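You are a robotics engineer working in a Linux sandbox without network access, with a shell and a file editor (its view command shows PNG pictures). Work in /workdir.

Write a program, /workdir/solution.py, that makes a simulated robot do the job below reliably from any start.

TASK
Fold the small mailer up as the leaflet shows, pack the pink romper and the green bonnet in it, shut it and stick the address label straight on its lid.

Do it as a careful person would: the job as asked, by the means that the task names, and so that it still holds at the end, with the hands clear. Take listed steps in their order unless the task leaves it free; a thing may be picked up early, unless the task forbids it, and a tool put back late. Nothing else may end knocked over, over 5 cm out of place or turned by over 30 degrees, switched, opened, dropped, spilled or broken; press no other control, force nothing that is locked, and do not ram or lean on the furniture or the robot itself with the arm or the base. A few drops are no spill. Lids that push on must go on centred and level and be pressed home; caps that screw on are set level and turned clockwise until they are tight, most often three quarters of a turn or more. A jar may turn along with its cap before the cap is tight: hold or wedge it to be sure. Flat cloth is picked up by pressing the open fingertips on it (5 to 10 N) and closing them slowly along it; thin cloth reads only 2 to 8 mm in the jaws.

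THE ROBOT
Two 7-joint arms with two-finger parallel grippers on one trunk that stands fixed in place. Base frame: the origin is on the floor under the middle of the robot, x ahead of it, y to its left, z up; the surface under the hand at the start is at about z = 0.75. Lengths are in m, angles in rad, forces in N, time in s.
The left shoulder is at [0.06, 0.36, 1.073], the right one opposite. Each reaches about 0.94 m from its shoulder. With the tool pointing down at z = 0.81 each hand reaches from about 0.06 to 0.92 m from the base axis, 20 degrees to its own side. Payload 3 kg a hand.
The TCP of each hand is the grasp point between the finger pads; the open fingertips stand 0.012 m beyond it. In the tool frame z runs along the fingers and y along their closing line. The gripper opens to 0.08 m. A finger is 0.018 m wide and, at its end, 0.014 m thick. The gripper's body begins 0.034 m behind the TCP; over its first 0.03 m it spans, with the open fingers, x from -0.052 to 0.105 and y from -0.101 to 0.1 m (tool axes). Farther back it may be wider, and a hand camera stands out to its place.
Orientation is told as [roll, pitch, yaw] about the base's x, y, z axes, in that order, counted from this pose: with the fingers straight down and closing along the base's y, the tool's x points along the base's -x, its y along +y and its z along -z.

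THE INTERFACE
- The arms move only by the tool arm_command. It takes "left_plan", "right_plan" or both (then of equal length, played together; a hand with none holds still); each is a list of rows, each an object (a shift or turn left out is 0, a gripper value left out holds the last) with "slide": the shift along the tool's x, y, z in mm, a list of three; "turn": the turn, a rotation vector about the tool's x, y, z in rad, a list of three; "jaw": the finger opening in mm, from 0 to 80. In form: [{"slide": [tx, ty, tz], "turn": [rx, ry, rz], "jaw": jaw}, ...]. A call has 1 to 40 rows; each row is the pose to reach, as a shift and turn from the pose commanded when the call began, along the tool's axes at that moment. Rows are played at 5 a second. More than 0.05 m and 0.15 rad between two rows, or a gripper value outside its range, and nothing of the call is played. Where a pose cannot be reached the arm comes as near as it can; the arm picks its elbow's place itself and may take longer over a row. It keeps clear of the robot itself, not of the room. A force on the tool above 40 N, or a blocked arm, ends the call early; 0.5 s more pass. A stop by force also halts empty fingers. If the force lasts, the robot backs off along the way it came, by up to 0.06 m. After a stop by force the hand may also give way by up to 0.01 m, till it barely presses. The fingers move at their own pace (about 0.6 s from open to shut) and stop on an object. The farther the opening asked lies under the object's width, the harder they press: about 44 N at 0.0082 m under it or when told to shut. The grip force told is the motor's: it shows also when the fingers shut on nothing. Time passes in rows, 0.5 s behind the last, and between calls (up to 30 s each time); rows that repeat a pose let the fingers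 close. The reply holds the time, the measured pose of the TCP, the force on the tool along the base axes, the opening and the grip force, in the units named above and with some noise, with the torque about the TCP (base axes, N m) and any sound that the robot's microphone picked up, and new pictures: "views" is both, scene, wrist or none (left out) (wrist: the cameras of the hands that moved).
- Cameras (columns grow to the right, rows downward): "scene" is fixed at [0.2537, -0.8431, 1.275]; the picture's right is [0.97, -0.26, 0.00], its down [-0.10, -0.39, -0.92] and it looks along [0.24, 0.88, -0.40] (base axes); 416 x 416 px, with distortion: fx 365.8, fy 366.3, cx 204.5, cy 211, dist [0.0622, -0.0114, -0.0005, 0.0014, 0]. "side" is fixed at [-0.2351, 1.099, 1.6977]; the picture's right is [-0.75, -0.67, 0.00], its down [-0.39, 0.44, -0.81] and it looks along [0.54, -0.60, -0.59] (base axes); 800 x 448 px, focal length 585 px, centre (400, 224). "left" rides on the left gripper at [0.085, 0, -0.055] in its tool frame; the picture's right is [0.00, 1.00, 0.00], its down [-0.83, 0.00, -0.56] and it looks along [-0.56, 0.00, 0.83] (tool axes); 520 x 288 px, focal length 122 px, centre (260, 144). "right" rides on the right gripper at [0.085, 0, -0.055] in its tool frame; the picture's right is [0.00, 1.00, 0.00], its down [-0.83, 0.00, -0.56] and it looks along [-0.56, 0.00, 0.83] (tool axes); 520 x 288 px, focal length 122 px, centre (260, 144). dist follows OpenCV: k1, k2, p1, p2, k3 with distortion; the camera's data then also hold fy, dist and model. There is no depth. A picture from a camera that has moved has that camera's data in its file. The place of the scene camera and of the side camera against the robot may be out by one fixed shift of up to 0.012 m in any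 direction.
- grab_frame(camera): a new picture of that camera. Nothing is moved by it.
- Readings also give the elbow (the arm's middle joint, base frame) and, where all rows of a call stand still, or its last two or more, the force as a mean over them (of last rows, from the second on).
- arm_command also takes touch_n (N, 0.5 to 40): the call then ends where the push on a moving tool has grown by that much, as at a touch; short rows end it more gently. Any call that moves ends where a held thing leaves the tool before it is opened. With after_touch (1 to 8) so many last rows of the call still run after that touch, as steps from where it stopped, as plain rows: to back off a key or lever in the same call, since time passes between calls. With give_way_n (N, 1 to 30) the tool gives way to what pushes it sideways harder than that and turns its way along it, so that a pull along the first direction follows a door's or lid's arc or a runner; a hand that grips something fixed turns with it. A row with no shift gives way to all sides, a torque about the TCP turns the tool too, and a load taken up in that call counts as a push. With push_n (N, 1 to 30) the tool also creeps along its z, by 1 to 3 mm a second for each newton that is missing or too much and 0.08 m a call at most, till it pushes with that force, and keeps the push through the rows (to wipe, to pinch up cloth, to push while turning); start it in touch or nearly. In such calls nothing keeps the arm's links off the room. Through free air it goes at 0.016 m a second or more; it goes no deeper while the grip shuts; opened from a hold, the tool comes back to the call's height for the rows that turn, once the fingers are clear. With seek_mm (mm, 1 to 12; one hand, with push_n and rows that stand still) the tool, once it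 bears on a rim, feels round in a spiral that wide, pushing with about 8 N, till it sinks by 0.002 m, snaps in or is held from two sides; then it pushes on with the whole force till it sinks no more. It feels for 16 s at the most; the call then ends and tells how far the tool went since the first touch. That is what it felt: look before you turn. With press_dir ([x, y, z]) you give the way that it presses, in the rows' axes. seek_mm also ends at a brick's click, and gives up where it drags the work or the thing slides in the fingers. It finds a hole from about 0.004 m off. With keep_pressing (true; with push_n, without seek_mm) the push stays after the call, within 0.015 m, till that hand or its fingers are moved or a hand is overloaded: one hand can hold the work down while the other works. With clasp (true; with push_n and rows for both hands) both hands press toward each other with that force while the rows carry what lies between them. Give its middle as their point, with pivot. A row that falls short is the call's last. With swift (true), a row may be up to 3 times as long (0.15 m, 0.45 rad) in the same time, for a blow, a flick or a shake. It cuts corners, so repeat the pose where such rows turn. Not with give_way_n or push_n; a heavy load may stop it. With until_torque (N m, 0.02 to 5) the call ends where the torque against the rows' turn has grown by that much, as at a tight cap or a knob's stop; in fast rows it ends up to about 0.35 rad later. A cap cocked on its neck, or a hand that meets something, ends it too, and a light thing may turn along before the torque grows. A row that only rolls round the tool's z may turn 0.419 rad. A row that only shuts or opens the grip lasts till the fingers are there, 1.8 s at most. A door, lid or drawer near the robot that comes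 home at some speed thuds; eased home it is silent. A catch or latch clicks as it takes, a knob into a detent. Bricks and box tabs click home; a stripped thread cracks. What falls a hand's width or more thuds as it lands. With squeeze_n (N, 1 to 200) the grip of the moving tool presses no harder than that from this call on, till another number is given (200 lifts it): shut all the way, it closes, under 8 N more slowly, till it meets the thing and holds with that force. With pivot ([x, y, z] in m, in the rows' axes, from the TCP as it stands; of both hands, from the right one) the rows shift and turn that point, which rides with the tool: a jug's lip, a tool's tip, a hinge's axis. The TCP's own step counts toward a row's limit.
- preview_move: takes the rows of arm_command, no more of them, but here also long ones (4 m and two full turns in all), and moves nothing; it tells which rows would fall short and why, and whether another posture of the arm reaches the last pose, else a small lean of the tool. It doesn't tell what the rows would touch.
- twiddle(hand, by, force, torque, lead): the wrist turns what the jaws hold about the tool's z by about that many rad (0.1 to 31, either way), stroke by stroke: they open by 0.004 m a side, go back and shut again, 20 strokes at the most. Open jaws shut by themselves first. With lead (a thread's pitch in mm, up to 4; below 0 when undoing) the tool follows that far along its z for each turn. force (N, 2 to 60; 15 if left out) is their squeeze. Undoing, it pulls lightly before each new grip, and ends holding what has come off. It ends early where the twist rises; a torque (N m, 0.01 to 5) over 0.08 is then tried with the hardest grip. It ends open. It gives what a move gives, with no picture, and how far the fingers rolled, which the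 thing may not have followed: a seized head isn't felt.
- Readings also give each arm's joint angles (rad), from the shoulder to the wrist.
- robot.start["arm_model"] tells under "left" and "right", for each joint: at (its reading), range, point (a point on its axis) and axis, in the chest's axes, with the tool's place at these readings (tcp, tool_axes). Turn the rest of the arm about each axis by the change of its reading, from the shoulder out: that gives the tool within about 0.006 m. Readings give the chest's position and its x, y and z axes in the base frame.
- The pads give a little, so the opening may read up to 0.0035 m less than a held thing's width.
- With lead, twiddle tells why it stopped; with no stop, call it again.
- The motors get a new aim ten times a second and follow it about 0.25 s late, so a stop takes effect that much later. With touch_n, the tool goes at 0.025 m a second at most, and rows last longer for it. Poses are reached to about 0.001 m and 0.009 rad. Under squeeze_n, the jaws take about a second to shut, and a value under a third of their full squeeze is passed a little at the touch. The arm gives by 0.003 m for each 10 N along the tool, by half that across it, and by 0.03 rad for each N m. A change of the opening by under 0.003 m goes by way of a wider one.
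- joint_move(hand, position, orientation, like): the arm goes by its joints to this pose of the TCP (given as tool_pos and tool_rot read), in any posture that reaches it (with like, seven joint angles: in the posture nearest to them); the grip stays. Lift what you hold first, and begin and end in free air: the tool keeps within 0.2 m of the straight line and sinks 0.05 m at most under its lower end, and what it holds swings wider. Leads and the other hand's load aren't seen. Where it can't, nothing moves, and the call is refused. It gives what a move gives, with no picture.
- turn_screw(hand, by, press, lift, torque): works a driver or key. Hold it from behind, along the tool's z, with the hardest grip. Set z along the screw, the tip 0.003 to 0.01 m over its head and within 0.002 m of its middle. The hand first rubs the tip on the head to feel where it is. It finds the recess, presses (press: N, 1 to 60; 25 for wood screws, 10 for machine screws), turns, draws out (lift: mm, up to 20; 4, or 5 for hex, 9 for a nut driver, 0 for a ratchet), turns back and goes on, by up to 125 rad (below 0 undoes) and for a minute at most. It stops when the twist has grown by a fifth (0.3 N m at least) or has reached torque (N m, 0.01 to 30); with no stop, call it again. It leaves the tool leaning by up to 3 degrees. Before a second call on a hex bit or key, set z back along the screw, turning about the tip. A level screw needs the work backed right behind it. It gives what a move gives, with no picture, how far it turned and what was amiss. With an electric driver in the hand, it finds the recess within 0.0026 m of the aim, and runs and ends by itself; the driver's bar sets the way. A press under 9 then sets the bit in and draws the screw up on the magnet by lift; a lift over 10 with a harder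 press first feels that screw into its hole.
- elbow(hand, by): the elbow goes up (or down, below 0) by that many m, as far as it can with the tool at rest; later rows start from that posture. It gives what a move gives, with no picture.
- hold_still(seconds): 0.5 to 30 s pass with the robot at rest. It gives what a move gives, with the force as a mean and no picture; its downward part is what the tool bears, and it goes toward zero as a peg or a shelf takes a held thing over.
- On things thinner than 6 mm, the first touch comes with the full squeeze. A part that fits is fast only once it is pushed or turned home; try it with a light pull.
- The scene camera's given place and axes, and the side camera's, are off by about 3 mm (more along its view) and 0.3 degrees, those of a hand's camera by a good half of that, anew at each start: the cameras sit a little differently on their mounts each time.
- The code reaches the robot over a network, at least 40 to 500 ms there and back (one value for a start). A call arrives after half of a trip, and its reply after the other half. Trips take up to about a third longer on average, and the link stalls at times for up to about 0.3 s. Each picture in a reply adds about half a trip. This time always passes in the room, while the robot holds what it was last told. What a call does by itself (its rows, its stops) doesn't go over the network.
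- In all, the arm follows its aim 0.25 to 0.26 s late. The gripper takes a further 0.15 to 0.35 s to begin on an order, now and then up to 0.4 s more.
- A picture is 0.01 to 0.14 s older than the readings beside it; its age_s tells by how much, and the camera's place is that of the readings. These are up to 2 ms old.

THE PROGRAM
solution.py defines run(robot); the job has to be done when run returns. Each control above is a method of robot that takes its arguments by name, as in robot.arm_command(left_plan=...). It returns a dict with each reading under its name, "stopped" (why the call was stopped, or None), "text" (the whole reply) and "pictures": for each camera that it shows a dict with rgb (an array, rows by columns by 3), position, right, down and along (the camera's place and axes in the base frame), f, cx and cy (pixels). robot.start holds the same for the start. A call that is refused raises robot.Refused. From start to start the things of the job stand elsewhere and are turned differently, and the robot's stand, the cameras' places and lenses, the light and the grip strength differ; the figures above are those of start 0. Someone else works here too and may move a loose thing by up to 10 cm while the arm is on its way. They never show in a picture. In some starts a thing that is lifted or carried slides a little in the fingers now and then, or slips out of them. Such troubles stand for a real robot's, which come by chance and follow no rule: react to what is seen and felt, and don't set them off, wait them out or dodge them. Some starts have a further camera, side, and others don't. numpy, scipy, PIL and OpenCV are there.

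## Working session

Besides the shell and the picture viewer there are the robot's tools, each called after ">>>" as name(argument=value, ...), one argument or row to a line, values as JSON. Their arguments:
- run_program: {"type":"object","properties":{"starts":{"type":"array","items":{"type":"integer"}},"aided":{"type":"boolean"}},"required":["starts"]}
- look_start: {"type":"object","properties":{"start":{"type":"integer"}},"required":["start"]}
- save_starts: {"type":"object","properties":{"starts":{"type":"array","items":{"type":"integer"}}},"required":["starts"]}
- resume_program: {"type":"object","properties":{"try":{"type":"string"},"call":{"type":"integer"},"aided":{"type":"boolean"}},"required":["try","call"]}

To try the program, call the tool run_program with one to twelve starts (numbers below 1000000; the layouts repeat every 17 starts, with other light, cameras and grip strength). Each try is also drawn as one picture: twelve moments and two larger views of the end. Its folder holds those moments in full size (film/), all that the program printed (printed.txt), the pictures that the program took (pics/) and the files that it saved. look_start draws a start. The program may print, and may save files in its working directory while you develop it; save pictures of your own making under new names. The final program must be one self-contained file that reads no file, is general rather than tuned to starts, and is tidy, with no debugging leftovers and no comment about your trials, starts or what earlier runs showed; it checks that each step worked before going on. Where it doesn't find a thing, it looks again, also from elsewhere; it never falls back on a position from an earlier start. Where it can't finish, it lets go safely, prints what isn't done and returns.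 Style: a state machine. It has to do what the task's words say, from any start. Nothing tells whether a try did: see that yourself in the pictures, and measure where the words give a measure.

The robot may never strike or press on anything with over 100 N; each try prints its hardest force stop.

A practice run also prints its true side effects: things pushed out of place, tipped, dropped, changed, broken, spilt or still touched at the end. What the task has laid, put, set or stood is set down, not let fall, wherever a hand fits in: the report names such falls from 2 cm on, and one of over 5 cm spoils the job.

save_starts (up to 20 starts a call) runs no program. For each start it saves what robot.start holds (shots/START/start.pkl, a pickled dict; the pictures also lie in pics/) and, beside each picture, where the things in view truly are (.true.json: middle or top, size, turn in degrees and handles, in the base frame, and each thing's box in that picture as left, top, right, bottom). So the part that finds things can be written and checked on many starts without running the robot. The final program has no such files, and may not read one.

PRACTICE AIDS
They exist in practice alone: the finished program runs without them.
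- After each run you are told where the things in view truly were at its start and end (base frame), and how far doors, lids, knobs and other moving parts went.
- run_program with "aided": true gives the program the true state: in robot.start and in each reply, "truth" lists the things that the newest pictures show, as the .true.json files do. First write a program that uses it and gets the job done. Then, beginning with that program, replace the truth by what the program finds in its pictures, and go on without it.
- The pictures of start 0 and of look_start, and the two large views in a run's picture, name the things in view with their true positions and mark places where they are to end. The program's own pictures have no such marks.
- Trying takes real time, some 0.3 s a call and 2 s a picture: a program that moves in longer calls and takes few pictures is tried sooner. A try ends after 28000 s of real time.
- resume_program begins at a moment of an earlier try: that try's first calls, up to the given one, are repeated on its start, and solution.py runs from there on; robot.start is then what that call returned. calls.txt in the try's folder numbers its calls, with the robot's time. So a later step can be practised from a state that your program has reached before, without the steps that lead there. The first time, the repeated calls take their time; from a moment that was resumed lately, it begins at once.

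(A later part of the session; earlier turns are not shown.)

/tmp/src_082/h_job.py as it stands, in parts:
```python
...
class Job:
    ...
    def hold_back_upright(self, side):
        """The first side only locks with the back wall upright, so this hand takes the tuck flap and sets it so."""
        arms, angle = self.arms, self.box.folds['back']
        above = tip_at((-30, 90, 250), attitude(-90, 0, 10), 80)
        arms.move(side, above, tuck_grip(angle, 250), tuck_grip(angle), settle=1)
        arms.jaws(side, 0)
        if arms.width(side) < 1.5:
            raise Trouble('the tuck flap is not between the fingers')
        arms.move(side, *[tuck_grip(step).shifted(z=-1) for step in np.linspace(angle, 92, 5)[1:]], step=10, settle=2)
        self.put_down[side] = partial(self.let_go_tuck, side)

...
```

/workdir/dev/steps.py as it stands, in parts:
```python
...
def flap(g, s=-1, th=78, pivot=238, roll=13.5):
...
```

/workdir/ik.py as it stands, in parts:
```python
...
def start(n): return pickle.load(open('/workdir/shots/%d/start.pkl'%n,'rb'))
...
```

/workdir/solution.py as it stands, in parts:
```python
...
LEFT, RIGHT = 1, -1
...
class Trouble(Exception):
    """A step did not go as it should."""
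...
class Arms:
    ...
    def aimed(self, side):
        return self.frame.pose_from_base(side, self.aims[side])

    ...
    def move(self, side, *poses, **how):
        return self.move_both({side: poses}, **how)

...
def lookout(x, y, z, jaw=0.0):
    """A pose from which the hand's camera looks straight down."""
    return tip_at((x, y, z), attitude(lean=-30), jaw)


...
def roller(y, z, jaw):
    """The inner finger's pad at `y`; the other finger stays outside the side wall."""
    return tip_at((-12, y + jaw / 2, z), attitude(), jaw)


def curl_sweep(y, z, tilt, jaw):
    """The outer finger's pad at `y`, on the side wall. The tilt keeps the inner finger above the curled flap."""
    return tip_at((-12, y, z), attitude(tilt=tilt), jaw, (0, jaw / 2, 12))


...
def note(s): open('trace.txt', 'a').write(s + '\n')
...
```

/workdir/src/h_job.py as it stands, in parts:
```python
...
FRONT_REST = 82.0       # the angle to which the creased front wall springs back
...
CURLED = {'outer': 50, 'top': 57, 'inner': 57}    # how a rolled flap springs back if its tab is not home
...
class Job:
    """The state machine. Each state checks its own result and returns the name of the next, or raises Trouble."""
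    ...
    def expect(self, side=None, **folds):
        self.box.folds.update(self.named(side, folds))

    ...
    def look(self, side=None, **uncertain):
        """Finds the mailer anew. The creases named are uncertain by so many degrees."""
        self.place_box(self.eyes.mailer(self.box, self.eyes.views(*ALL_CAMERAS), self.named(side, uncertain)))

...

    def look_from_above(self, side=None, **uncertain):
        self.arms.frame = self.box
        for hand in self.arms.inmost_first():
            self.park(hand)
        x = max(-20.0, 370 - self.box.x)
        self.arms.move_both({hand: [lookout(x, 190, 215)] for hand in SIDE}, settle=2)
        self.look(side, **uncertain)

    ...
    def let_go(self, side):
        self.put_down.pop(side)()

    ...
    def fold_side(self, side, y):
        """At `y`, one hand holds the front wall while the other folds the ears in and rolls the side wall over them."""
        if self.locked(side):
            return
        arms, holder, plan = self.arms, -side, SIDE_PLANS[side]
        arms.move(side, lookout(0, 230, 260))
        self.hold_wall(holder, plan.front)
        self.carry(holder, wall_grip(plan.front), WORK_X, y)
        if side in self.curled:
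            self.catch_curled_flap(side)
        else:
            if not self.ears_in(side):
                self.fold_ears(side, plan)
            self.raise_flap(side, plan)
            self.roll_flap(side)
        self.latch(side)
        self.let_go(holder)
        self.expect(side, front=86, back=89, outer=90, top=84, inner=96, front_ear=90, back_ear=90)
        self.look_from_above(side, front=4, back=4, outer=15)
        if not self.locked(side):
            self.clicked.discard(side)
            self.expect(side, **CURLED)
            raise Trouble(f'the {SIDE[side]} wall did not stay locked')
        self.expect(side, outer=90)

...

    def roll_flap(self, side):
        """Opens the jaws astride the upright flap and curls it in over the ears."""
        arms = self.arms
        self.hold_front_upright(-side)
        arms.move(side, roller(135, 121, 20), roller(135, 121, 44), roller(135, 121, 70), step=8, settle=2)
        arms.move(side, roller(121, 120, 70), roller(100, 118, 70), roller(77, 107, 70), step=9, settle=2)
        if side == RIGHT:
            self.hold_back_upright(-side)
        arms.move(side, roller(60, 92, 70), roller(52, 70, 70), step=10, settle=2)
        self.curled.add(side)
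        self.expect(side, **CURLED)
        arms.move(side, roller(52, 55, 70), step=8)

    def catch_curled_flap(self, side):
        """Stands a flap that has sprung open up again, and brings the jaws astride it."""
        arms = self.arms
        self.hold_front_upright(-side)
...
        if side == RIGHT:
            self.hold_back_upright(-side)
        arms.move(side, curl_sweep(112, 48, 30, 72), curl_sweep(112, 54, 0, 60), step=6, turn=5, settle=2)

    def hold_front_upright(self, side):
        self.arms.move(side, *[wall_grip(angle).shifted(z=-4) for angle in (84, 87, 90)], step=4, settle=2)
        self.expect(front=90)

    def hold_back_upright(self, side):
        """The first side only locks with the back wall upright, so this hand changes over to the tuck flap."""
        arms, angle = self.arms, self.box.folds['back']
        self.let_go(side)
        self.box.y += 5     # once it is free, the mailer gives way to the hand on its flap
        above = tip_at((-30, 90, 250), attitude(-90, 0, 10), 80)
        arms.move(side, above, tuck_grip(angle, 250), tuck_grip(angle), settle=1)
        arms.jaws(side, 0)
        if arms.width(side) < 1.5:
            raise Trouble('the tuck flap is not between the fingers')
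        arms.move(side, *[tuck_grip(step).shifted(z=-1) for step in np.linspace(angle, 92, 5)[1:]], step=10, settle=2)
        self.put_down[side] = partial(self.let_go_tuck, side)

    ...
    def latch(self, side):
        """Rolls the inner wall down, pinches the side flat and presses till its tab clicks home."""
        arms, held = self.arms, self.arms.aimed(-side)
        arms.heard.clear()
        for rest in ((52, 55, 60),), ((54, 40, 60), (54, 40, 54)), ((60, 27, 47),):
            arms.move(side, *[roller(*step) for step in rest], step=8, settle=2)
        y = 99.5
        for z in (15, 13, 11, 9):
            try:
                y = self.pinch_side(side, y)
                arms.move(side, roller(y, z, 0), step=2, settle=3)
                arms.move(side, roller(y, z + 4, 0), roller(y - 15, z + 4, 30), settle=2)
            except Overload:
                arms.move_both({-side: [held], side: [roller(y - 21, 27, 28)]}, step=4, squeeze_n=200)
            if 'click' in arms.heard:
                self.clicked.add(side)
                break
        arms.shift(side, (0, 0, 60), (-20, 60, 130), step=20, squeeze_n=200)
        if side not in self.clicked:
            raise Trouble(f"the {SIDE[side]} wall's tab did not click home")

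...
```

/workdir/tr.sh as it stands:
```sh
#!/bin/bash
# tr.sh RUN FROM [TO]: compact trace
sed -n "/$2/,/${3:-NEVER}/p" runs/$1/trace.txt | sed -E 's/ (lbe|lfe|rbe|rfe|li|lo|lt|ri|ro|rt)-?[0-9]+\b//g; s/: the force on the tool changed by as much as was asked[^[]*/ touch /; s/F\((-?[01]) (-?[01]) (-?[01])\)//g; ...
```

```bash
cd /workdir && sed -n '/INJECT/,$p' runs/084_start128/trace.txt | sed -E 's/ (lbe|lfe|li|lo|lt)-?[0-9]+\b//g; s/F\((-?[01]) (-?[01]) (-?[01])\)//g; s/look_from_above/lfa/' | grep -v "joint_move" | cut -c1-210 | head -36; grep -n "STOP stopped\|passed its" runs/084_start136/trace.txt | cut -c1-300
```

```text
   INJECT side -1 mode 2
!! TROUBLE injected trouble
143 t333 clear_hands:1794  l(41.0 60.5 196.8)F(1 0 2)w2.7 R(-11.4 -102.2 26.2)w31.4  [ba89 fr83 LID5 rbe90 rfe89 ri109 ro90 rt70 tu-1 box(556 -12 1) y1 t0]
144 t336 clear_hands:1794  l(41.0 60.5 196.9)F(0 1 3)w2.7 R(-13.2 -101.0 229.0)w31.4  [ba89 fr83 LID3 rfe89 ri109 ro90 rt70 tu-1 box(556 -12 0) y1 t0]
145 t337 let_go_tuck:1434  L(40.8 60.6 196.8)w59.7  [ba90 fr83 LID1 rfe89 ri109 ro90 rt70 tu-1 box(556 -12 0) y1 t0]
146 t340 let_go_tuck:1435  L(-20.1 140.0 242.0)w59.7  [lbe-1 LID1 rbe90 rfe89 ri109 ro90 rt70 tu-1 box(556 -12 0) y1 t0]
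149 t347 lfa:1093  L(-19.6 190.5 214.5)w0.0 R(-18.6 -190.9 215.9)w0.0
   LOOK 150 1.3s err(0.1 1.4 -0.5) mis 0.003/0.080 fr-6 ba+16 rfe-2 rbe-18 ro+5 rt-4 ri-53  true(555.6 -11.9 1.0) rbe90 rfe89 ri109 ro90 rt70 tu-1 box(556 -12 0) y1 t0
== fold_right call 152 t=347 wall 702
153 t351 fold_side:1328  R(-0.1 -231.9 260.2)w0.0  [lbe-1 LID1 ro90 rt70 tu-1 box(556 -12 0) y1 t0]
154 t355 hold_wall:1099  L(-59.8 76.6 78.6)w36.1  [ba90 fr83 LID1 rfe89 tu-1 box(556 -12 0) y1 t0]
155 t357 hold_wall:1100  L(-53.7 70.0 39.2)w36.1  [ba90 fr83 LID1 rfe89 ri109 box(556 -12 0) y1 t0]
156 t358 hold_wall:1101  L(-53.7 70.1 39.4)w2.5  [ba90 fr84 LID1 rfe89 ri109 box(555 -12 1) y1 t0]
157 t359 hold_wall:1102  L(-56.6 71.8 38.8)F(0 -0 3)w2.5  [ba89 fr79 LID1 rfe89 ri109 box(556 -10 2) y1 t1]
158 t360 carry:1120  L(-57.2 71.9 39.5)w2.5  [ba89 fr79 LID1 rfe89 ri109 box(555 -10 3) y1 t1]
159 t361 carry:1122  L(-57.1 71.8 38.8)w2.5  [ba89 fr79 LID1 rfe89 ri109 box(554 -18 2) y0 t1]
160 t363 carry:1123  L(-55.9 71.3 38.7)F(-1 2 8)w2.5  [ba89 fr79 LID1 rfe89 ri108 box(556 -19 1) y0 t1]
161 t364 carry:1124  l(-55.9 71.1 38.7)F(-2 1 10)w2.5 R(-21.0 -200.4 196.9)w0.0  [ba89 fr79 LID1 rt70 box(556 -19 1) y0 t1]
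   LOOK 162 0.4s err(2.5 1.6 0.2) mis 0.003/0.006 ba+3  true(555.6 -19.1 0.2) ba89 fr79 LID1 rt70 box(556 -19 2) y0 t1
166 t369 hold_front_upright:1417  L(-46.9 71.1 39.5)F(-4 -0 11)w2.5  [ba81 fr90 LID1 rfe89 ri108 box(560 -18 1) y1 t0]
167 t372 catch_curled_flap:1410  l(-46.7 71.0 39.5)F(-2 -0 12)w2.5 R(-13.2 -142.3 64.6)w79.6  [fr90 rbe89 rfe89 ri107 ro90 rt70 box(560 -18 1) y1 t0]
168 t375 catch_curled_flap:1411  l(-46.6 71.1 39.5)F(-2 -1 12)w2.5 R(-11.8 -88.1 68.0)w79.6
169 t376 let_go_wall:1111  L(-47.9 71.8 38.5)w29.9  [fr90 rbe89 rfe89 ri107 ro90 rt70 box(559 -17 0) y1 t0]
170 t378 let_go_wall:1112  L(-62.6 90.8 150.7)w29.9  [ba80 fr90 LID1 rbe89 rfe89 ri107 ro90 rt70 box(559 -17 0) y1 t0]
171 t380 hold_back_upright:1426  L(45.7 62.6 207.8)F(3 1 16)w80.0  [ba79 fr90 LID15 rbe89 rfe89 ri107 ro90 rt70 tu16 box(561 -17 12) y1 t14]
172 t382 hold_back_upright:1427  L(42.3 63.1 200.9)F(-1 0 6)w0.0  [ba79 fr90 LID10 rbe89 rfe89 ri107 ro90 rt70 tu49 box(560 -17 6) y1 t7]
!! TROUBLE the tuck flap is not between the fingers
173 t383 clear_hands:1794  L(42.0 69.4 241.7)w0.0  [ba80 fr90 LID2 rbe89 rfe89 ri107 ro90 rt70 tu22 box(559 -17 0) y1 t0]
174 t386 clear_hands:1794  R(-11.7 -120.5 231.7)w79.6  [ba80 LID2 rbe89 rfe89 ri107 ro90 rt70 tu22 box(559 -17 0) y1 t0]
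177 t393 lfa:1093  L(-19.8 189.2 215.7)w0.0 R(-19.2 -190.9 213.5)w0.0  [lbe-1 rbe89 rfe89 ri107 ro90 rt70 tu22 box(559 -17 0) y1 t0]
   LOOK 178 0.9s err(0.6 1.5 -0.4) mis 0.002/0.027 fr-0 ba-10 rfe-10 rbe-14 ro+5 rt-1 ri-51  true(558.6 -17.4 1.0) rbe89 rfe89 ri107 ro90 rt70 tu22 box(559 -17 0) y1 t0
== fold_right call 180 t=393 wall 781
181 t396 fold_side:1328  R(-0.2 -231.4 257.9)w0.0  [lbe-1 LID2 ro90 rt70 tu22 box(559 -17 0) y1 t0]
182 t399 hold_wall:1099  L(-53.4 79.0 79.2)w36.2  [ba80 fr90 LID2 rt70 tu22 box(559 -17 0) y1 t0]
183 t401 hold_wall:1100  L(-49.7 69.3 40.2)w36.2  [ba80 fr90 LID2 rfe89 ri107 box(559 -17 0) y1 t0]
184 t402 hold_wall:1101  L(-49.7 69.3 40.3)w2.6  [ba80 fr90 LID2 rfe89 ri107 box(558 -17 1) y1 t0]
28:39 t62 touch_front_edge:1193  l(92.7 43.2 6.5)F(-0 1 23)w80.1 R(-116.0 -106.7 -16.5)F(-1 -1 0)w79.9 STOP stopped in row 8 (right hand): the force on the tool changed by as much as was asked; the commanded pose now lies on the row's line, as far along as t
42:56 t92 touch_front_edge:1193  l(8.6 45.6 7.2)F(2 4 22)w80.1 R(-115.4 -105.2 -16.5)F(-0 -0 -1)w79.9 STOP stopped in row 8 (right hand): the force on the tool changed by as much as was asked; the commanded pose now lies on the row's line, as far along as t
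222:254 t631 latch:1447  L(-11.1 100.6 22.8)F(-1 0 -0)w9.4 STOP stopped in row 5 (left hand): the force on the tool passed its limit at 40 N (the readings are from after the stop); the commanded pose is now the mea | heard: click  [fr89 lbe90 lfe90 li98 lo90 lt83 rbe89 rfe89 ri92 ro90 rt87 box(554 5
241:274 t667 pinch_up:1544  L(0.1 47.2 8.4)F(-0 -1 2)w78.3 STOP stopped in row 6 (left hand): the force on the tool changed by as much as was asked; the commanded pose now lies on the row's line, as far along as th
262:296 t712 pinch_up:1544  L(0.3 47.2 8.9)F(0 1 3)w77.8 STOP stopped in row 6 (left hand): the force on the tool changed by as much as was asked; the commanded pose now lies on the row's line, as far along as th
331:372 t925 shut:1620  L(11.2 -0.3 133.1)F(0 -0 2)w36.0 r(-62.7 -115.1 78.8)F(-6 0 23)w77.2 STOP stopped in row 2 (left hand): the held thing left the tool; the commanded pose is now the measured one  [ba91 lt82 lw82 LID16 rbe89 rfe89 ri93 ro90 rt87 rw92 tu112 box(547 58 0) y1 t0]
332:373 t926 shut:1620  L(11.4 -0.2 134.0)F(-0 -1 3)w35.3 r(-62.6 -115.1 78.9)F(-7 0 22)w77.2 STOP stopped in row 1 (left hand): the held thing left the tool; the commanded pose is now the measured one  [ba91 lt82 lw82 LID15 rbe89 rfe89 ri93 ro90 rt87 rw92 tu112 box(547 58 0) y1 t0]
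369:410 t1035 lay_label:1732  R(-32.4 -7.3 76.6)F(1 -0 0)w0.4 STOP stopped in row 20 (right hand): the force on the tool changed by as much as was asked; the commanded pose now lies on the row's line, as far along as   [ba91 fr88 lt90 lw89 LID92 rfe89 ri93 ro90 rt87 rw92 tu88 box(547 58 0) y2 t0 lab
385:427 t1069 rub_label:1757  L(31.3 0.8 68.6)F(-0 -1 1)w0.0 STOP stopped in row 7 (left hand): the force on the tool changed by as much as was asked; the commanded pose now lies on the row's line, as far along as th  [ba91 fr88 lbe89 li89 lt90 lw89 LID92 ri93 rt87 rw92 tu88 box(547 59 0) y2 t0 lab(
389:431 t1076 rub_label:1757  L(10.8 0.6 67.5)F(-0 1 1)w0.0 STOP stopped in row 6 (left hand): the force on the tool changed by as much as was asked; the commanded pose now lies on the row's line, as far along as th  [ba90 fr88 lbe89 li89 lo90 lt90 lw89 LID92 rt86 rw92 tu87 box(547 59 0) y2 t0 lab(5
393:435 t1083 rub_label:1757  L(-10.8 0.1 66.3)F(1 -0 0)w0.0 STOP stopped in row 6 (left hand): the force on the tool changed by as much as was asked; the commanded pose now lies on the row's line, as far along as th
397:439 t1090 rub_label:1757  L(-31.6 0.1 65.2)F(0 1 1)w0.0 STOP stopped in row 7 (left hand): the force on the tool changed by as much as was asked; the commanded pose now lies on the row's line, as far along as th  [ba90 fr88 lfe89 li89 lo90 lt90 lw89 LID93 rt86 rw92 tu86 box(548 58 0) y2 t0 lab(5
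401:443 t1096 rub_label:1757  L(31.4 -0.6 68.1)F(0 -0 -0)w29.0 STOP stopped in row 6 (left hand): the force on the tool changed by as much as was asked; the commanded pose now lies on the row's line, as far along as th  [ba90 fr88 lbe89 li89 lt90 lw89 LID93 ri93 rt86 rw92 tu86 box(549 58 0) y1 t0 la
405:447 t1103 rub_label:1757  L(10.2 -0.2 67.2)F(-0 -0 1)w29.2 STOP stopped in row 6 (left hand): the force on the tool changed by as much as was asked; the commanded pose now lies on the row's line, as far along as th  [ba89 fr88 lbe89 li89 lo90 lt90 lw89 LID94 rt86 rw92 tu86 box(549 58 0) y2 t0 la
409:451 t1110 rub_label:1757  L(-10.3 0.3 66.4)F(-0 -1 2)w28.8 STOP stopped in row 6 (left hand): the force on the tool changed by as much as was asked; the commanded pose now lies on the row's line, as far along as th  [ba89 fr88 lfe89 li89 lo90 lt90 lw89 LID94 rt86 rw92 tu85 box(549 58 0) y2 t0 la
413:455 t1117 rub_label:1757  L(-32.4 -0.1 65.3)F(-0 1 0)w28.8 STOP stopped in row 6 (left hand): the force on the tool changed by as much as was asked; the commanded pose now lies on the row's line, as far along as th  [ba88 fr88 lfe89 li89 lo90 lt90 lw89 LID94 rt86 rw92 tu85 box(549 58 0) y2 t0 la
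```

```bash
cd /workdir && grep -B12 "INJECT side -1" runs/084_start128/trace.txt | sed -E 's/ (lbe|lfe|li|lo|lt)-?[0-9]+\b//g; s/F\((-?[01]) (-?[01]) (-?[01])\)//g' | cut -c1-210; echo; for s in 133 139 136; do echo == $s; sed -n '/INJECT side 1/,/== pack_romper/p' runs/084_start$s/trace.txt | grep -E "catch|latch|pinch_side|LOOK" | sed -E 's/ (rbe|rfe|ri|ro|rt|rw)-?[0-9]+\b//g; s/F\((-?[01]) (-?[01]) (-?[01])\)//g' | cut -c1-200; done
```

```text
131 t310 let_go_wall:1112  L(-64.8 90.3 149.4)w29.5  [ba73 fr86 LID1 rbe90 rfe90 ri11 ro90 rt36 box(559 -16 0) y1 t0]
132 t313 hold_back_upright:1426  L(102.2 60.8 189.3)w79.5  [ba73 fr85 LID1 rbe90 rfe90 ri9 ro90 rt34 tu1 box(558 -11 0) y0 t0]
133 t314 hold_back_upright:1427  L(102.3 61.0 189.3)w2.7  [ba74 fr85 LID1 rbe90 rfe90 ri9 ro90 rt34 box(558 -11 0) y0 t0]
134 t317 hold_back_upright:1430  L(41.1 60.6 196.8)F(1 1 2)w2.7  [ba91 fr84 LID2 rbe90 rfe90 ri10 ro90 rt34 box(557 -12 0) y1 t0]
135 t319 roll_flap:1401  R(-13.0 -89.8 69.7)w69.9  [ba91 fr84 LID2 rbe90 rfe90 ri10 ro90 rt80 tu-1 box(557 -12 0) y0 t0]
136 t320 roll_flap:1404  R(-12.4 -90.4 54.2)F(1 -0 2)w69.9  [ba91 fr83 LID2 rbe90 rfe90 ri16 ro90 rt93 tu-1 box(557 -12 0) y0 t0]
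137 t322 latch:1442  l(40.9 60.2 196.9)F(0 -1 2)w2.7 R(-12.3 -85.1 53.5)w60.3  [ba91 fr84 LID1 rbe90 rfe90 ri16 ro90 rt93 tu-1 box(557 -12 0) y1 t0]
138 t324 latch:1442  R(-12.5 -83.4 39.8)w54.1  [ba91 fr84 LID1 rbe90 rfe90 ri32 ro90 rt94 box(557 -12 0) y1 t0]
139 t325 latch:1442  l(40.9 60.4 196.9)F(1 -1 3)w2.7 R(-11.3 -85.8 26.8)w47.0  [ba91 fr84 LID1 rbe90 rfe89 ri46 ro90 rt94 box(557 -12 0) y1 t0]
140 t328 pinch_side:1461  l(41.0 60.3 196.9)F(-0 -2 3)w2.7 R(-12.1 -94.4 25.3)F(-0 2 1)w28.3  [ba91 fr84 LID2 rbe89 rfe89 ri66 ro90 rt94 tu-1 box(558 -12 1) y1 t0]
141 t330 pinch_side:1462  l(40.9 59.7 196.7)F(1 -3 2)w2.7 R(-12.2 -101.2 27.3)F(-1 2 4)w9.1  [ba88 fr83 LID6 rbe90 rfe90 ri111 ro90 rt69 tu-2 box(557 -13 0) y1 t0]
142 t331 pinch_side:1469  l(40.9 59.8 196.7)F(2 -4 2)w2.7 R(-12.0 -101.3 27.4)F(-0 3 2)w9.5  [ba89 fr83 LID6 rbe90 rfe90 ri110 ro90 rt70 tu-2 box(558 -13 1) y1 t0]
   INJECT side -1 mode 2

== 133
   LOOK 217 0.7s err(1.9 1.0 -0.4) mis 0.000/0.000 fr-1 ba+1 lfe+4 lbe-6 lo+5 lt-30 li-45  true(553.3 -91.7 -0.3) lfe89 li101 lo90 lt79 box(553 -92 0) y0 t0
   LOOK 229 0.3s err(-1.9 0.5 -0.3) mis 0.008/0.061 ba+4  true(554.0 -88.9 -0.1) ba87 fr89 lt79 box(554 -89 6) y0 t6
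234 t532 catch_curled_flap:1410  L(-13.6 141.4 67.8)w79.7 r(-47.8 -69.4 39.4)F(1 1 8)w2.6  [fr89 lbe89 lfe89 li100 lo90 lt79 box(553 -88 1) y0 t0]
235 t535 catch_curled_flap:1411  L(-12.6 86.5 68.0)w79.7 r(-47.9 -69.3 39.4)F(1 -1 9)w2.6
236 t539 catch_curled_flap:1414  L(-12.0 82.8 53.7)w59.7 r(-48.0 -69.3 39.4)F(-0 1 9)w2.6  [fr89 lbe89 lfe89 li100 lo90 lt79 box(553 -88 1) y0 t0]
237 t540 latch:1442  L(-13.1 82.7 54.9)w59.7 r(-48.0 -69.2 39.4)F(-0 1 9)w2.6  [fr90 lbe89 lfe89 li100 lo90 lt79 box(553 -87 1) y0 t0]
238 t542 latch:1442  L(-12.5 81.9 40.1)w54.1 r(-48.0 -69.2 39.4)F(0 1 8)w2.6
239 t544 latch:1442  L(-12.6 85.0 26.4)w46.8 r(-48.0 -69.3 39.4)F(-2 0 9)w2.6  [fr90 lbe89 lfe89 li100 lo90 lt80 box(553 -88 1) y0 t0]
240 t545 pinch_side:1461  L(-12.7 92.7 26.2)w27.8 r(-48.1 -69.4 39.3)F(1 0 8)w2.6 | heard: click  [fr90 lbe89 lfe89 li99 lo90 lt80 box(553 -88 1) y0 t0]
241 t547 pinch_side:1462  L(-12.8 99.9 26.3)F(1 2 -0)w8.9 r(-48.3 -70.4 39.3)F(-1 -3 10)w2.6  [fr90 lbe90 lfe90 li100 lo90 lt80 box(553 -89 1) y0 t0]
242 t549 pinch_side:1469  L(-12.5 99.7 26.3)F(0 3 0)w9.5 r(-48.2 -70.4 39.3)F(-0 -1 8)w2.6
243 t551 latch:1447  L(-11.7 99.6 22.6)F(-2 3 16)w9.6 r(-48.3 -70.3 39.3)F(-0 -3 8)w2.6  [fr90 lbe90 lfe90 li96 lo90 lt84 box(553 -89 0) y0 t0]
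244 t553 latch:1448  L(-11.8 99.2 22.3)F(1 2 6)w30.4 r(-48.3 -70.2 39.3)F(1 -2 8)w2.6  [fr90 lbe90 lfe90 li93 lo90 lt86 box(553 -89 0) y0 t0]
245 t555 latch:1454  L(-32.7 159.0 148.9)w30.4 r(-48.2 -69.8 39.2)F(0 0 7)w2.6  [ba87 fr90 lt86 box(553 -88 1) y0 t0]
   LOOK 251 0.6s err(2.3 0.6 -0.5) mis 0.000/0.000 fr+3 ba-1 lo+1  true(552.0 -88.3 0.0) lfe89 li93 lo90 lt86 box(552 -88 0) y0 t0
== 139
   LOOK 228 1.0s err(0.6 -0.7 0.5) mis 0.000/0.003 fr-0 ba-4 lfe-12 lbe+3 lo-0 lt+11 li-14  true(553.7 -114.3 -0.3) lfe85 li61 lo50 lt55 tu-1 box(554 -114 0) y0 t0
   LOOK 240 0.4s err(-2.0 -0.2 -0.6) mis 0.007/0.072 ba+5  true(552.7 -114.2 0.6) ba87 fr89 lt55 box(553 -114 5) y1 t6
245 t577 catch_curled_flap:1410  L(-14.3 142.1 65.5)w79.9 r(-47.7 -69.5 40.2)F(-0 0 8)w2.7  [fr89 lbe85 lfe85 li61 lo50 lt55 box(552 -113 1) y0 t0]
246 t579 catch_curled_flap:1411  L(-13.5 86.3 67.7)w79.9 r(-47.8 -69.4 40.1)F(1 0 8)w2.7  [fr89 lbe87 lfe88 li61 lo74 lt55 box(552 -114 1) y0 t0]
247 t583 catch_curled_flap:1414  L(-13.0 82.7 54.3)w60.2 r(-47.8 -69.6 40.1)F(1 0 8)w2.7  [fr89 lbe88 lfe89 li61 lo83 lt55 box(552 -114 1) y0 t0]
248 t584 latch:1442  L(-13.0 82.2 54.9)w60.2 r(-47.8 -69.5 40.1)F(1 -0 8)w2.7  [fr89 lbe89 lfe89 li61 lo84 lt55 box(552 -114 1) y0 t0]
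249 t586 latch:1442  L(-11.9 81.5 39.9)w54.3 r(-47.8 -69.6 40.0)F(-0 -1 8)w2.7  [fr89 lbe89 lfe89 li72 lo86 lt56 box(552 -114 1) y0 t0]
250 t588 latch:1442  L(-12.8 83.6 26.5)w47.4 r(-47.9 -69.5 40.0)F(1 -0 6)w2.7  [fr89 lbe89 lfe89 li74 lo88 lt67 box(552 -114 1) y0 t0]
251 t590 pinch_side:1461  L(-12.3 92.4 26.5)w27.7 r(-47.9 -69.8 39.9)F(1 -1 6)w2.7  [fr89 lbe89 lfe89 li83 lo88 lt74 box(551 -114 1) y0 t0]
252 t592 pinch_side:1462  L(-12.8 100.3 26.5)w8.7 r(-48.2 -69.9 39.9)F(-1 -1 9)w2.7  [fr89 lbe90 lfe90 li111 lo90 lt69 box(551 -114 1) y0 t0]
253 t594 pinch_side:1469  L(-12.8 100.3 26.5)w9.2 r(-48.2 -69.9 39.8)F(-1 -0 8)w2.7  [fr90 lbe90 lfe90 li111 lo90 lt69 box(551 -114 1) y0 t0]
254 t596 latch:1447  L(-12.1 100.3 22.3)F(-3 4 16)w9.3 r(-48.2 -69.9 39.7)F(2 -2 6)w2.7 | heard: click  [fr90 lbe90 lfe90 li96 lo90 lt84 box(551 -114 0) y0 t0]
255 t598 latch:1448  L(-12.6 99.6 22.0)F(1 1 8)w30.2 r(-48.2 -69.9 39.7)F(0 -1 10)w2.7  [fr90 lbe90 lfe90 li93 lo90 lt87 box(551 -114 0) y0 t0]
256 t601 latch:1454  L(-33.1 160.6 148.2)w30.2 r(-48.4 -69.7 39.6)F(0 -1 7)w2.7  [ba87 fr90 lt87 box(551 -114 1) y0 t0]
   LOOK 262 0.6s err(0.9 -0.3 0.2) mis 0.000/0.000 fr+3 ba-1 lo+1  true(549.7 -114.0 0.3) lfe89 li93 lo90 lt87 tu-1 box(550 -114 0) y0 t0
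== 136
   LOOK 228 1.4s err(1.4 -0.1 0.4) mis 0.000/0.001 fr-1 ba-2 lfe+9 lbe+2 lo-3 lt+12 li-12  true(556.7 44.7 -1.4) li60 lo51 lt55 box(557 45 0) y-1 t0
   LOOK 240 0.3s err(-1.3 0.1 -0.0) mis 0.006/0.044 ba+4  true(553.3 55.3 0.3) ba87 fr89 lt55 box(554 55 5) y0 t6
245 t612 catch_curled_flap:1410  L(-12.8 141.1 68.0)w79.8 r(-47.2 -69.2 40.7)F(1 -2 11)w2.7  [fr89 lbe85 lfe86 li60 lo51 lt55 box(554 56 1) y0 t0]
246 t614 catch_curled_flap:1411  L(-13.0 87.6 66.8)w79.8 r(-47.2 -69.1 40.6)F(2 -3 11)w2.7  [fr89 lbe87 lfe88 li60 lo71 lt55 box(554 56 1) y0 t0]
247 t618 catch_curled_flap:1414  L(-12.8 81.8 52.7)w60.1 r(-47.2 -69.1 40.6)F(1 -3 12)w2.7  [fr89 lbe89 lfe89 li61 lo84 lt57 box(554 56 1) y0 t0]
248 t619 latch:1442  L(-12.8 82.0 53.7)w59.9 r(-47.3 -69.1 40.6)F(1 -2 11)w2.7
249 t621 latch:1442  L(-12.4 81.5 38.6)w54.4 r(-47.3 -69.0 40.6)F(1 -2 12)w2.7  [fr89 lbe89 lfe89 li72 lo86 lt57 box(554 56 1) y0 t0]
250 t623 latch:1442  L(-11.9 83.9 26.1)w47.6 r(-47.3 -69.0 40.5)F(1 -3 12)w2.7  [fr89 lbe89 lfe89 li75 lo87 lt67 box(554 56 1) y0 t0]
251 t625 pinch_side:1461  L(-13.0 92.4 27.6)w28.9 r(-47.4 -69.2 40.5)F(0 -3 12)w2.7  [fr89 lbe89 lfe89 li83 lo88 lt74 box(554 55 1) y0 t0]
252 t628 pinch_side:1462  L(-12.3 101.0 26.6)F(1 2 -0)w9.1 r(-47.4 -68.7 40.4)F(-0 -2 12)w2.9  [fr88 lbe90 lfe90 li113 lo90 lt67 box(554 56 0) y0 t0]
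253 t629 pinch_side:1469  L(-12.3 100.9 26.6)F(-0 3 1)w9.3 r(-47.3 -68.7 40.4)F(2 -0 10)w2.9  [fr89 lbe90 lfe90 li113 lo90 lt67 box(554 56 0) y0 t0]
254 t631 latch:1447  L(-11.1 100.6 22.8)w9.4 STOP stopped in row 5 (left hand): the force on the tool passed its limit at 40 N (the readings are from after the stop); the commanded pose is now the mea
255 t633 latch:1450  L(-12.5 92.6 26.3)w28.1 R(-46.6 -68.7 40.2)F(-0 0 10)w3.0  [fr89 lbe89 lfe89 li97 lo90 lt83 box(555 56 0) y0 t0]
256 t635 latch:1454  L(-32.1 152.3 155.3)w28.1 r(-46.5 -68.7 40.1)F(-1 -1 9)w2.7  [ba87 fr89 lt83 box(555 56 0) y0 t0]
   LOOK 262 0.4s err(1.1 0.3 0.1) mis 0.000/0.001 fr+3 ba-1 lo+1  true(553.3 56.0 0.3) lfe89 li97 lo90 lt83 box(553 56 0) y0 t0
```

```bash
cd /workdir && for s in 133 139 136; do echo == $s; W=190 ./tr.sh 084_start$s "== square_walls" | grep -E "square|LOOK|LABEL"; done
```

```text
== 133
== square_walls call 453 t=984 wall 2158
459 t1000 square_walls:1770  L(36.6 1.0 115.7)w79.9 r(-64.7 -113.7 80.6)F(-8 -1 23)w77.9  [ba89 lw89 LID94 rw89 tu85 box(555 -33 1) y1 t0]
460 t1002 square_walls:1771  L(23.6 1.0 69.9)w79.9 r(-64.7 -113.8 80.6)F(-7 -2 23)w78.7  [ba89 fr84 lw89 LID94 rw89 tu85 box(555 -33 1) y1 t0]
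461 t1006 square_walls:1772  L(11.4 0.9 70.5)F(2 -0 -1)w79.9 r(-64.6 -114.0 80.7)F(-7 -1 23)w78.7 STOP stopped in row 13 (left hand) touch [ba91 fr84 lw89 LID91 rw89 tu88 box(553 -33 1) y2 t
462 t1007 square_walls:1773  L(26.1 0.1 165.3)w79.9 r(-64.5 -114.0 80.5)F(-7 -1 23)w78.6  [ba91 fr84 LID91 rw89 tu88 box(553 -33 1) y2 t0]
463 t1010 square_walls:1770  L(-90.8 0.5 96.4)w0.0 r(-64.5 -113.6 80.6)F(-6 -1 23)w78.2  [fr84 LID91 rw89 tu88 box(554 -33 0) y2 t0]
464 t1011 square_walls:1771  L(-77.3 -0.6 51.0)w0.0 r(-64.3 -113.7 80.4)F(-8 -1 24)w78.3  [fr84 lw89 LID91 rw89 tu88 box(554 -33 1) y2 t0]
465 t1015 square_walls:1772  L(-62.0 0.7 51.9)F(-3 2 1)w0.0 r(-63.7 -113.9 80.3)F(-5 -0 23)w78.7  [fr89 lw89 LID91 rw89 tu88 box(555 -33 0) y2 t0]
466 t1017 square_walls:1773  L(-79.5 -0.3 147.7)w0.0 r(-63.6 -113.9 80.3)F(-4 -2 24)w78.7  [fr89 LID91 rw89 tu88 box(555 -33 0) y2 t0]
   LOOK 472 0.3s err(-0.5 2.0 0.1) mis 0.001/0.001 LID+5  true(555.0 -33.0 1.1) lw89 rw89 box(555 -33 0) y1 t0
   LABEL got [-1.4  3.8  0. ] true ([-0.4, 2.0, 66.0], -0.2, 3)
== 139
== square_walls call 464 t=1050 wall 2343
470 t1068 square_walls:1770  L(36.4 0.0 114.5)w80.2 r(-64.9 -114.4 79.5)F(-6 -1 23)w76.8  [ba88 lw89 LID95 rw89 tu84 box(549 -22 1) y0 t0]
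471 t1070 square_walls:1771  L(23.2 0.0 68.3)w80.2 r(-64.8 -114.4 79.4)F(-6 -0 24)w76.9  [ba88 fr84 lw89 LID95 rw89 tu84 box(549 -22 1) y0 t0]
472 t1073 square_walls:1772  L(10.1 0.4 69.1)F(4 1 0)w80.2 r(-64.4 -114.9 79.5)F(-5 -1 24)w77.0  [ba91 fr84 lw89 LID91 rw89 tu88 box(547 -22 1) y2 t0]
473 t1075 square_walls:1773  L(24.7 -0.3 163.8)w80.2 r(-64.3 -114.7 79.5)F(-6 -1 22)w76.9  [ba91 fr84 LID91 rw89 tu88 box(547 -22 1) y2 t0]
474 t1077 square_walls:1770  L(-89.8 -0.1 93.1)w0.0 r(-64.1 -114.4 79.2)F(-6 1 24)w76.9  [fr84 LID91 rw89 tu88 box(547 -22 1) y2 t0]
475 t1079 square_walls:1771  L(-78.4 0.4 51.3)w0.0 r(-64.2 -115.2 79.4)F(-6 -1 24)w77.0  [fr84 lw89 LID91 rw89 tu88 box(547 -22 1) y2 t0]
476 t1083 square_walls:1772  L(-63.9 0.9 50.8)F(-3 1 1)w0.0 r(-63.8 -115.1 79.4)F(-5 -1 24)w77.3  [fr89 lw89 LID91 rw89 tu88 box(549 -22 1) y1 t0]
477 t1084 square_walls:1773  L(-81.4 0.9 145.9)w0.0 r(-63.7 -115.2 79.3)F(-4 -1 23)w77.3  [fr89 LID91 rw89 tu88 box(549 -22 1) y1 t0]
   LOOK 483 0.5s err(-1.2 1.4 1.0) mis 0.000/0.000 LID+4  true(548.3 -22.3 0.8) lw89 rw89 box(548 -22 0) y1 t0
   LABEL got [-0.6  2.8 -2. ] true ([-0.1, 1.0, 66.0], -0.8, 2)
== 136
== square_walls call 465 t=1128 wall 2341
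471 t1148 square_walls:1770  L(35.6 -1.6 116.9)w80.0 r(-65.1 -114.3 79.4)F(-7 -1 24)w77.0  [ba88 fr88 LID95 rw92 tu84 box(549 58 1) y2 t0]
472 t1150 square_walls:1771  L(22.4 -0.4 70.5)w80.0 r(-65.1 -114.3 79.4)F(-6 -2 24)w77.2  [ba88 fr88 lw89 LID95 rw92 tu84 box(549 58 1) y2 t0]
473 t1153 square_walls:1772  L(9.3 1.7 69.7)F(3 0 0)w80.1 r(-64.8 -114.4 79.3)F(-7 -1 24)w77.2  [ba91 fr88 lw89 LID91 rw92 tu88 box(548 58 0) y2 t0]
474 t1156 square_walls:1773  L(27.4 -0.9 165.7)w80.0 r(-64.7 -114.4 79.3)F(-5 -1 24)w77.2  [ba91 fr88 LID91 rw92 tu88 box(548 58 1) y2 t0]
475 t1158 square_walls:1770  L(-91.2 1.5 97.4)w0.0 r(-64.6 -114.6 79.3)F(-5 -1 22)w77.3  [fr88 LID91 rw92 tu88 box(548 58 1) y2 t0]
476 t1160 square_walls:1771  L(-78.5 0.5 50.4)w0.0 r(-64.6 -114.5 79.3)F(-6 -0 23)w77.4  [fr88 lw89 LID91 rw92 tu88 box(548 58 1) y2 t0]
477 t1163 square_walls:1772  L(-63.9 0.7 51.1)F(-3 3 2)w0.0 r(-63.8 -114.9 79.1)F(-4 -1 23)w77.6  [fr89 lw89 LID91 rw92 tu88 box(550 58 1) y2 t0]
478 t1166 square_walls:1773  L(-80.5 2.2 148.4)w0.0 r(-63.7 -114.9 79.1)F(-3 -1 22)w77.7  [fr89 LID91 rw92 tu88 box(550 58 1) y2 t0]
   LOOK 484 0.3s err(-1.4 0.9 -0.3) mis 0.000/0.000 LID+1  true(550.3 57.7 1.4) lw89 rw92 box(550 58 0) y1 t0
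   LABEL got [ 1.2  2.8 -0.5] true ([1.1, 1.4, 66.0], -0.1, 2)
```

```bash
cd /workdir && python3 - <<'E'
p='src/h_job.py'; s=open(p).read()
a=s.index("    def roll_flap(self, side):"); b=s.index("    def hold_front_upright")
s=s[:a]+'''    def roll_flap(self, side):
        """Curls the upright flap in over the ears, till one finger is inside it and the other outside."""
        arms = self.arms
        arms.heard.clear()
        self.hold_front_upright(-side)
        arms.move(side, roller(135, 121, 20), roller(135, 121, 44), roller(135, 121, 70), step=8, settle=2)
        arms.move(side, roller(121, 120, 70), roller(100, 118, 70), roller(77, 107, 70), step=9, settle=2)
        if side == RIGHT:
            self.let_go(LEFT)
            self.box.y += 5     # once it is free, the mailer gives way to the hand on its flap
            self.hold_back_upright(LEFT)
        arms.move(side, roller(60, 92, 70), roller(52, 70, 70), step=10, settle=2)
        self.curled.add(side)
        self.expect(side, **CURLED)
        arms.move(side, roller(52, 55, 70), step=8)

    def catch_curled_flap(self, side):
        """Stands a flap that has sprung open up again, and brings the jaws astride it."""
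        arms = self.arms
        if side == RIGHT:
            self.let_go(LEFT)
            self.hold_back_upright(LEFT)
            arms.move(RIGHT, lookout(-20, 200, 200), settle=2)
            self.expect(front=FRONT_REST, back=90)
            self.look(front=4, back=4)
        else:
            self.hold_front_upright(RIGHT)
        arms.move(side, curl_sweep(178, 190, 38, 80), curl_sweep(174, 43, 38, 80), settle=1)
        arms.move(side, curl_sweep(138, 43, 38, 80), curl_sweep(118, 44, 38, 80), step=8, settle=2)
        arms.move(side, curl_sweep(112, 48, 30, 72), curl_sweep(112, 54, 0, 60), step=6, turn=5, settle=2)

'''+s[b:]
s=s.replace('''        """The first side only locks with the back wall upright, so this hand changes over to the tuck flap."""
        arms, angle = self.arms, self.box.folds['back']
        self.let_go(side)
        self.box.y += 5     # once it is free, the mailer gives way to the hand on its flap
''','''        """The first side only locks with the back wall upright, so this hand takes the tuck flap and sets it so."""
        arms, angle = self.arms, self.box.folds['back']
''')
s=s.replace('''        arms, held = self.arms, self.arms.aimed(-side)
        arms.heard.clear()
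''','''        arms, held = self.arms, self.arms.aimed(-side)
''')
s=s.replace('''            self.clicked.discard(side)
            self.expect(side, **CURLED)
''','''            arms.heard.clear()
            self.clicked.discard(side)
            self.expect(side, **CURLED)
''')
open(p,'w').write(s)
E
cat > /tmp/inject.py <<'E'

# ---- dev-only fault injection
_pinch = Job.pinch_side
def _inject(self, side, y):
    done = vars(self).setdefault('injected', [])
    if side in done: return _pinch(self, side, y)
    done.append(side)
    mode = int(round(abs(self.arms.robot.start['left_tool_pos'][0]) * 1e4)) % 2
    if mode: y = _pinch(self, side, y)
    note('   INJECT side %d mode %d' % (side, mode))
    raise Trouble('injected trouble')
Job.pinch_side = _inject
E
python3 build.py fall=0 recover=1 extra=/tmp/inject.py && python3 dev/audit.py 9; python3 build.py fall=0 recover=1 extra=/tmp/inject.py stop=fold_left; grep -n "def catch_curled" solution.py
```

```text
layout 9
TROUBLE fold_right 139 injected trouble
Could not fold and lock the right wall: injected trouble.
TROUBLE fold_left 236 injected trouble
Could not fold and lock the left wall: injected trouble.
The mailer is packed, shut and labelled.
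END square_walls t=1059 wall=4
  hands raise_front:1249<raise_front 18 fin- palm
  hands clear_hands:1800<clear_hands 11 blk palm
  hands let_go_tuck:1442<clear_hands 12 blk palm
  hands roll_flap:1405<fold_left 18 palm blk
  hands roll_flap:1408<fold_left 15 palm blk
  hands latch:1448<fold_left 10 palm blk
  hands catch_curled_flap:1423<fold_left 10 palm blk
  hands pinch_side:1467<fold_left 14 palm blk
1410:    def catch_curled_flap(self, side):
```

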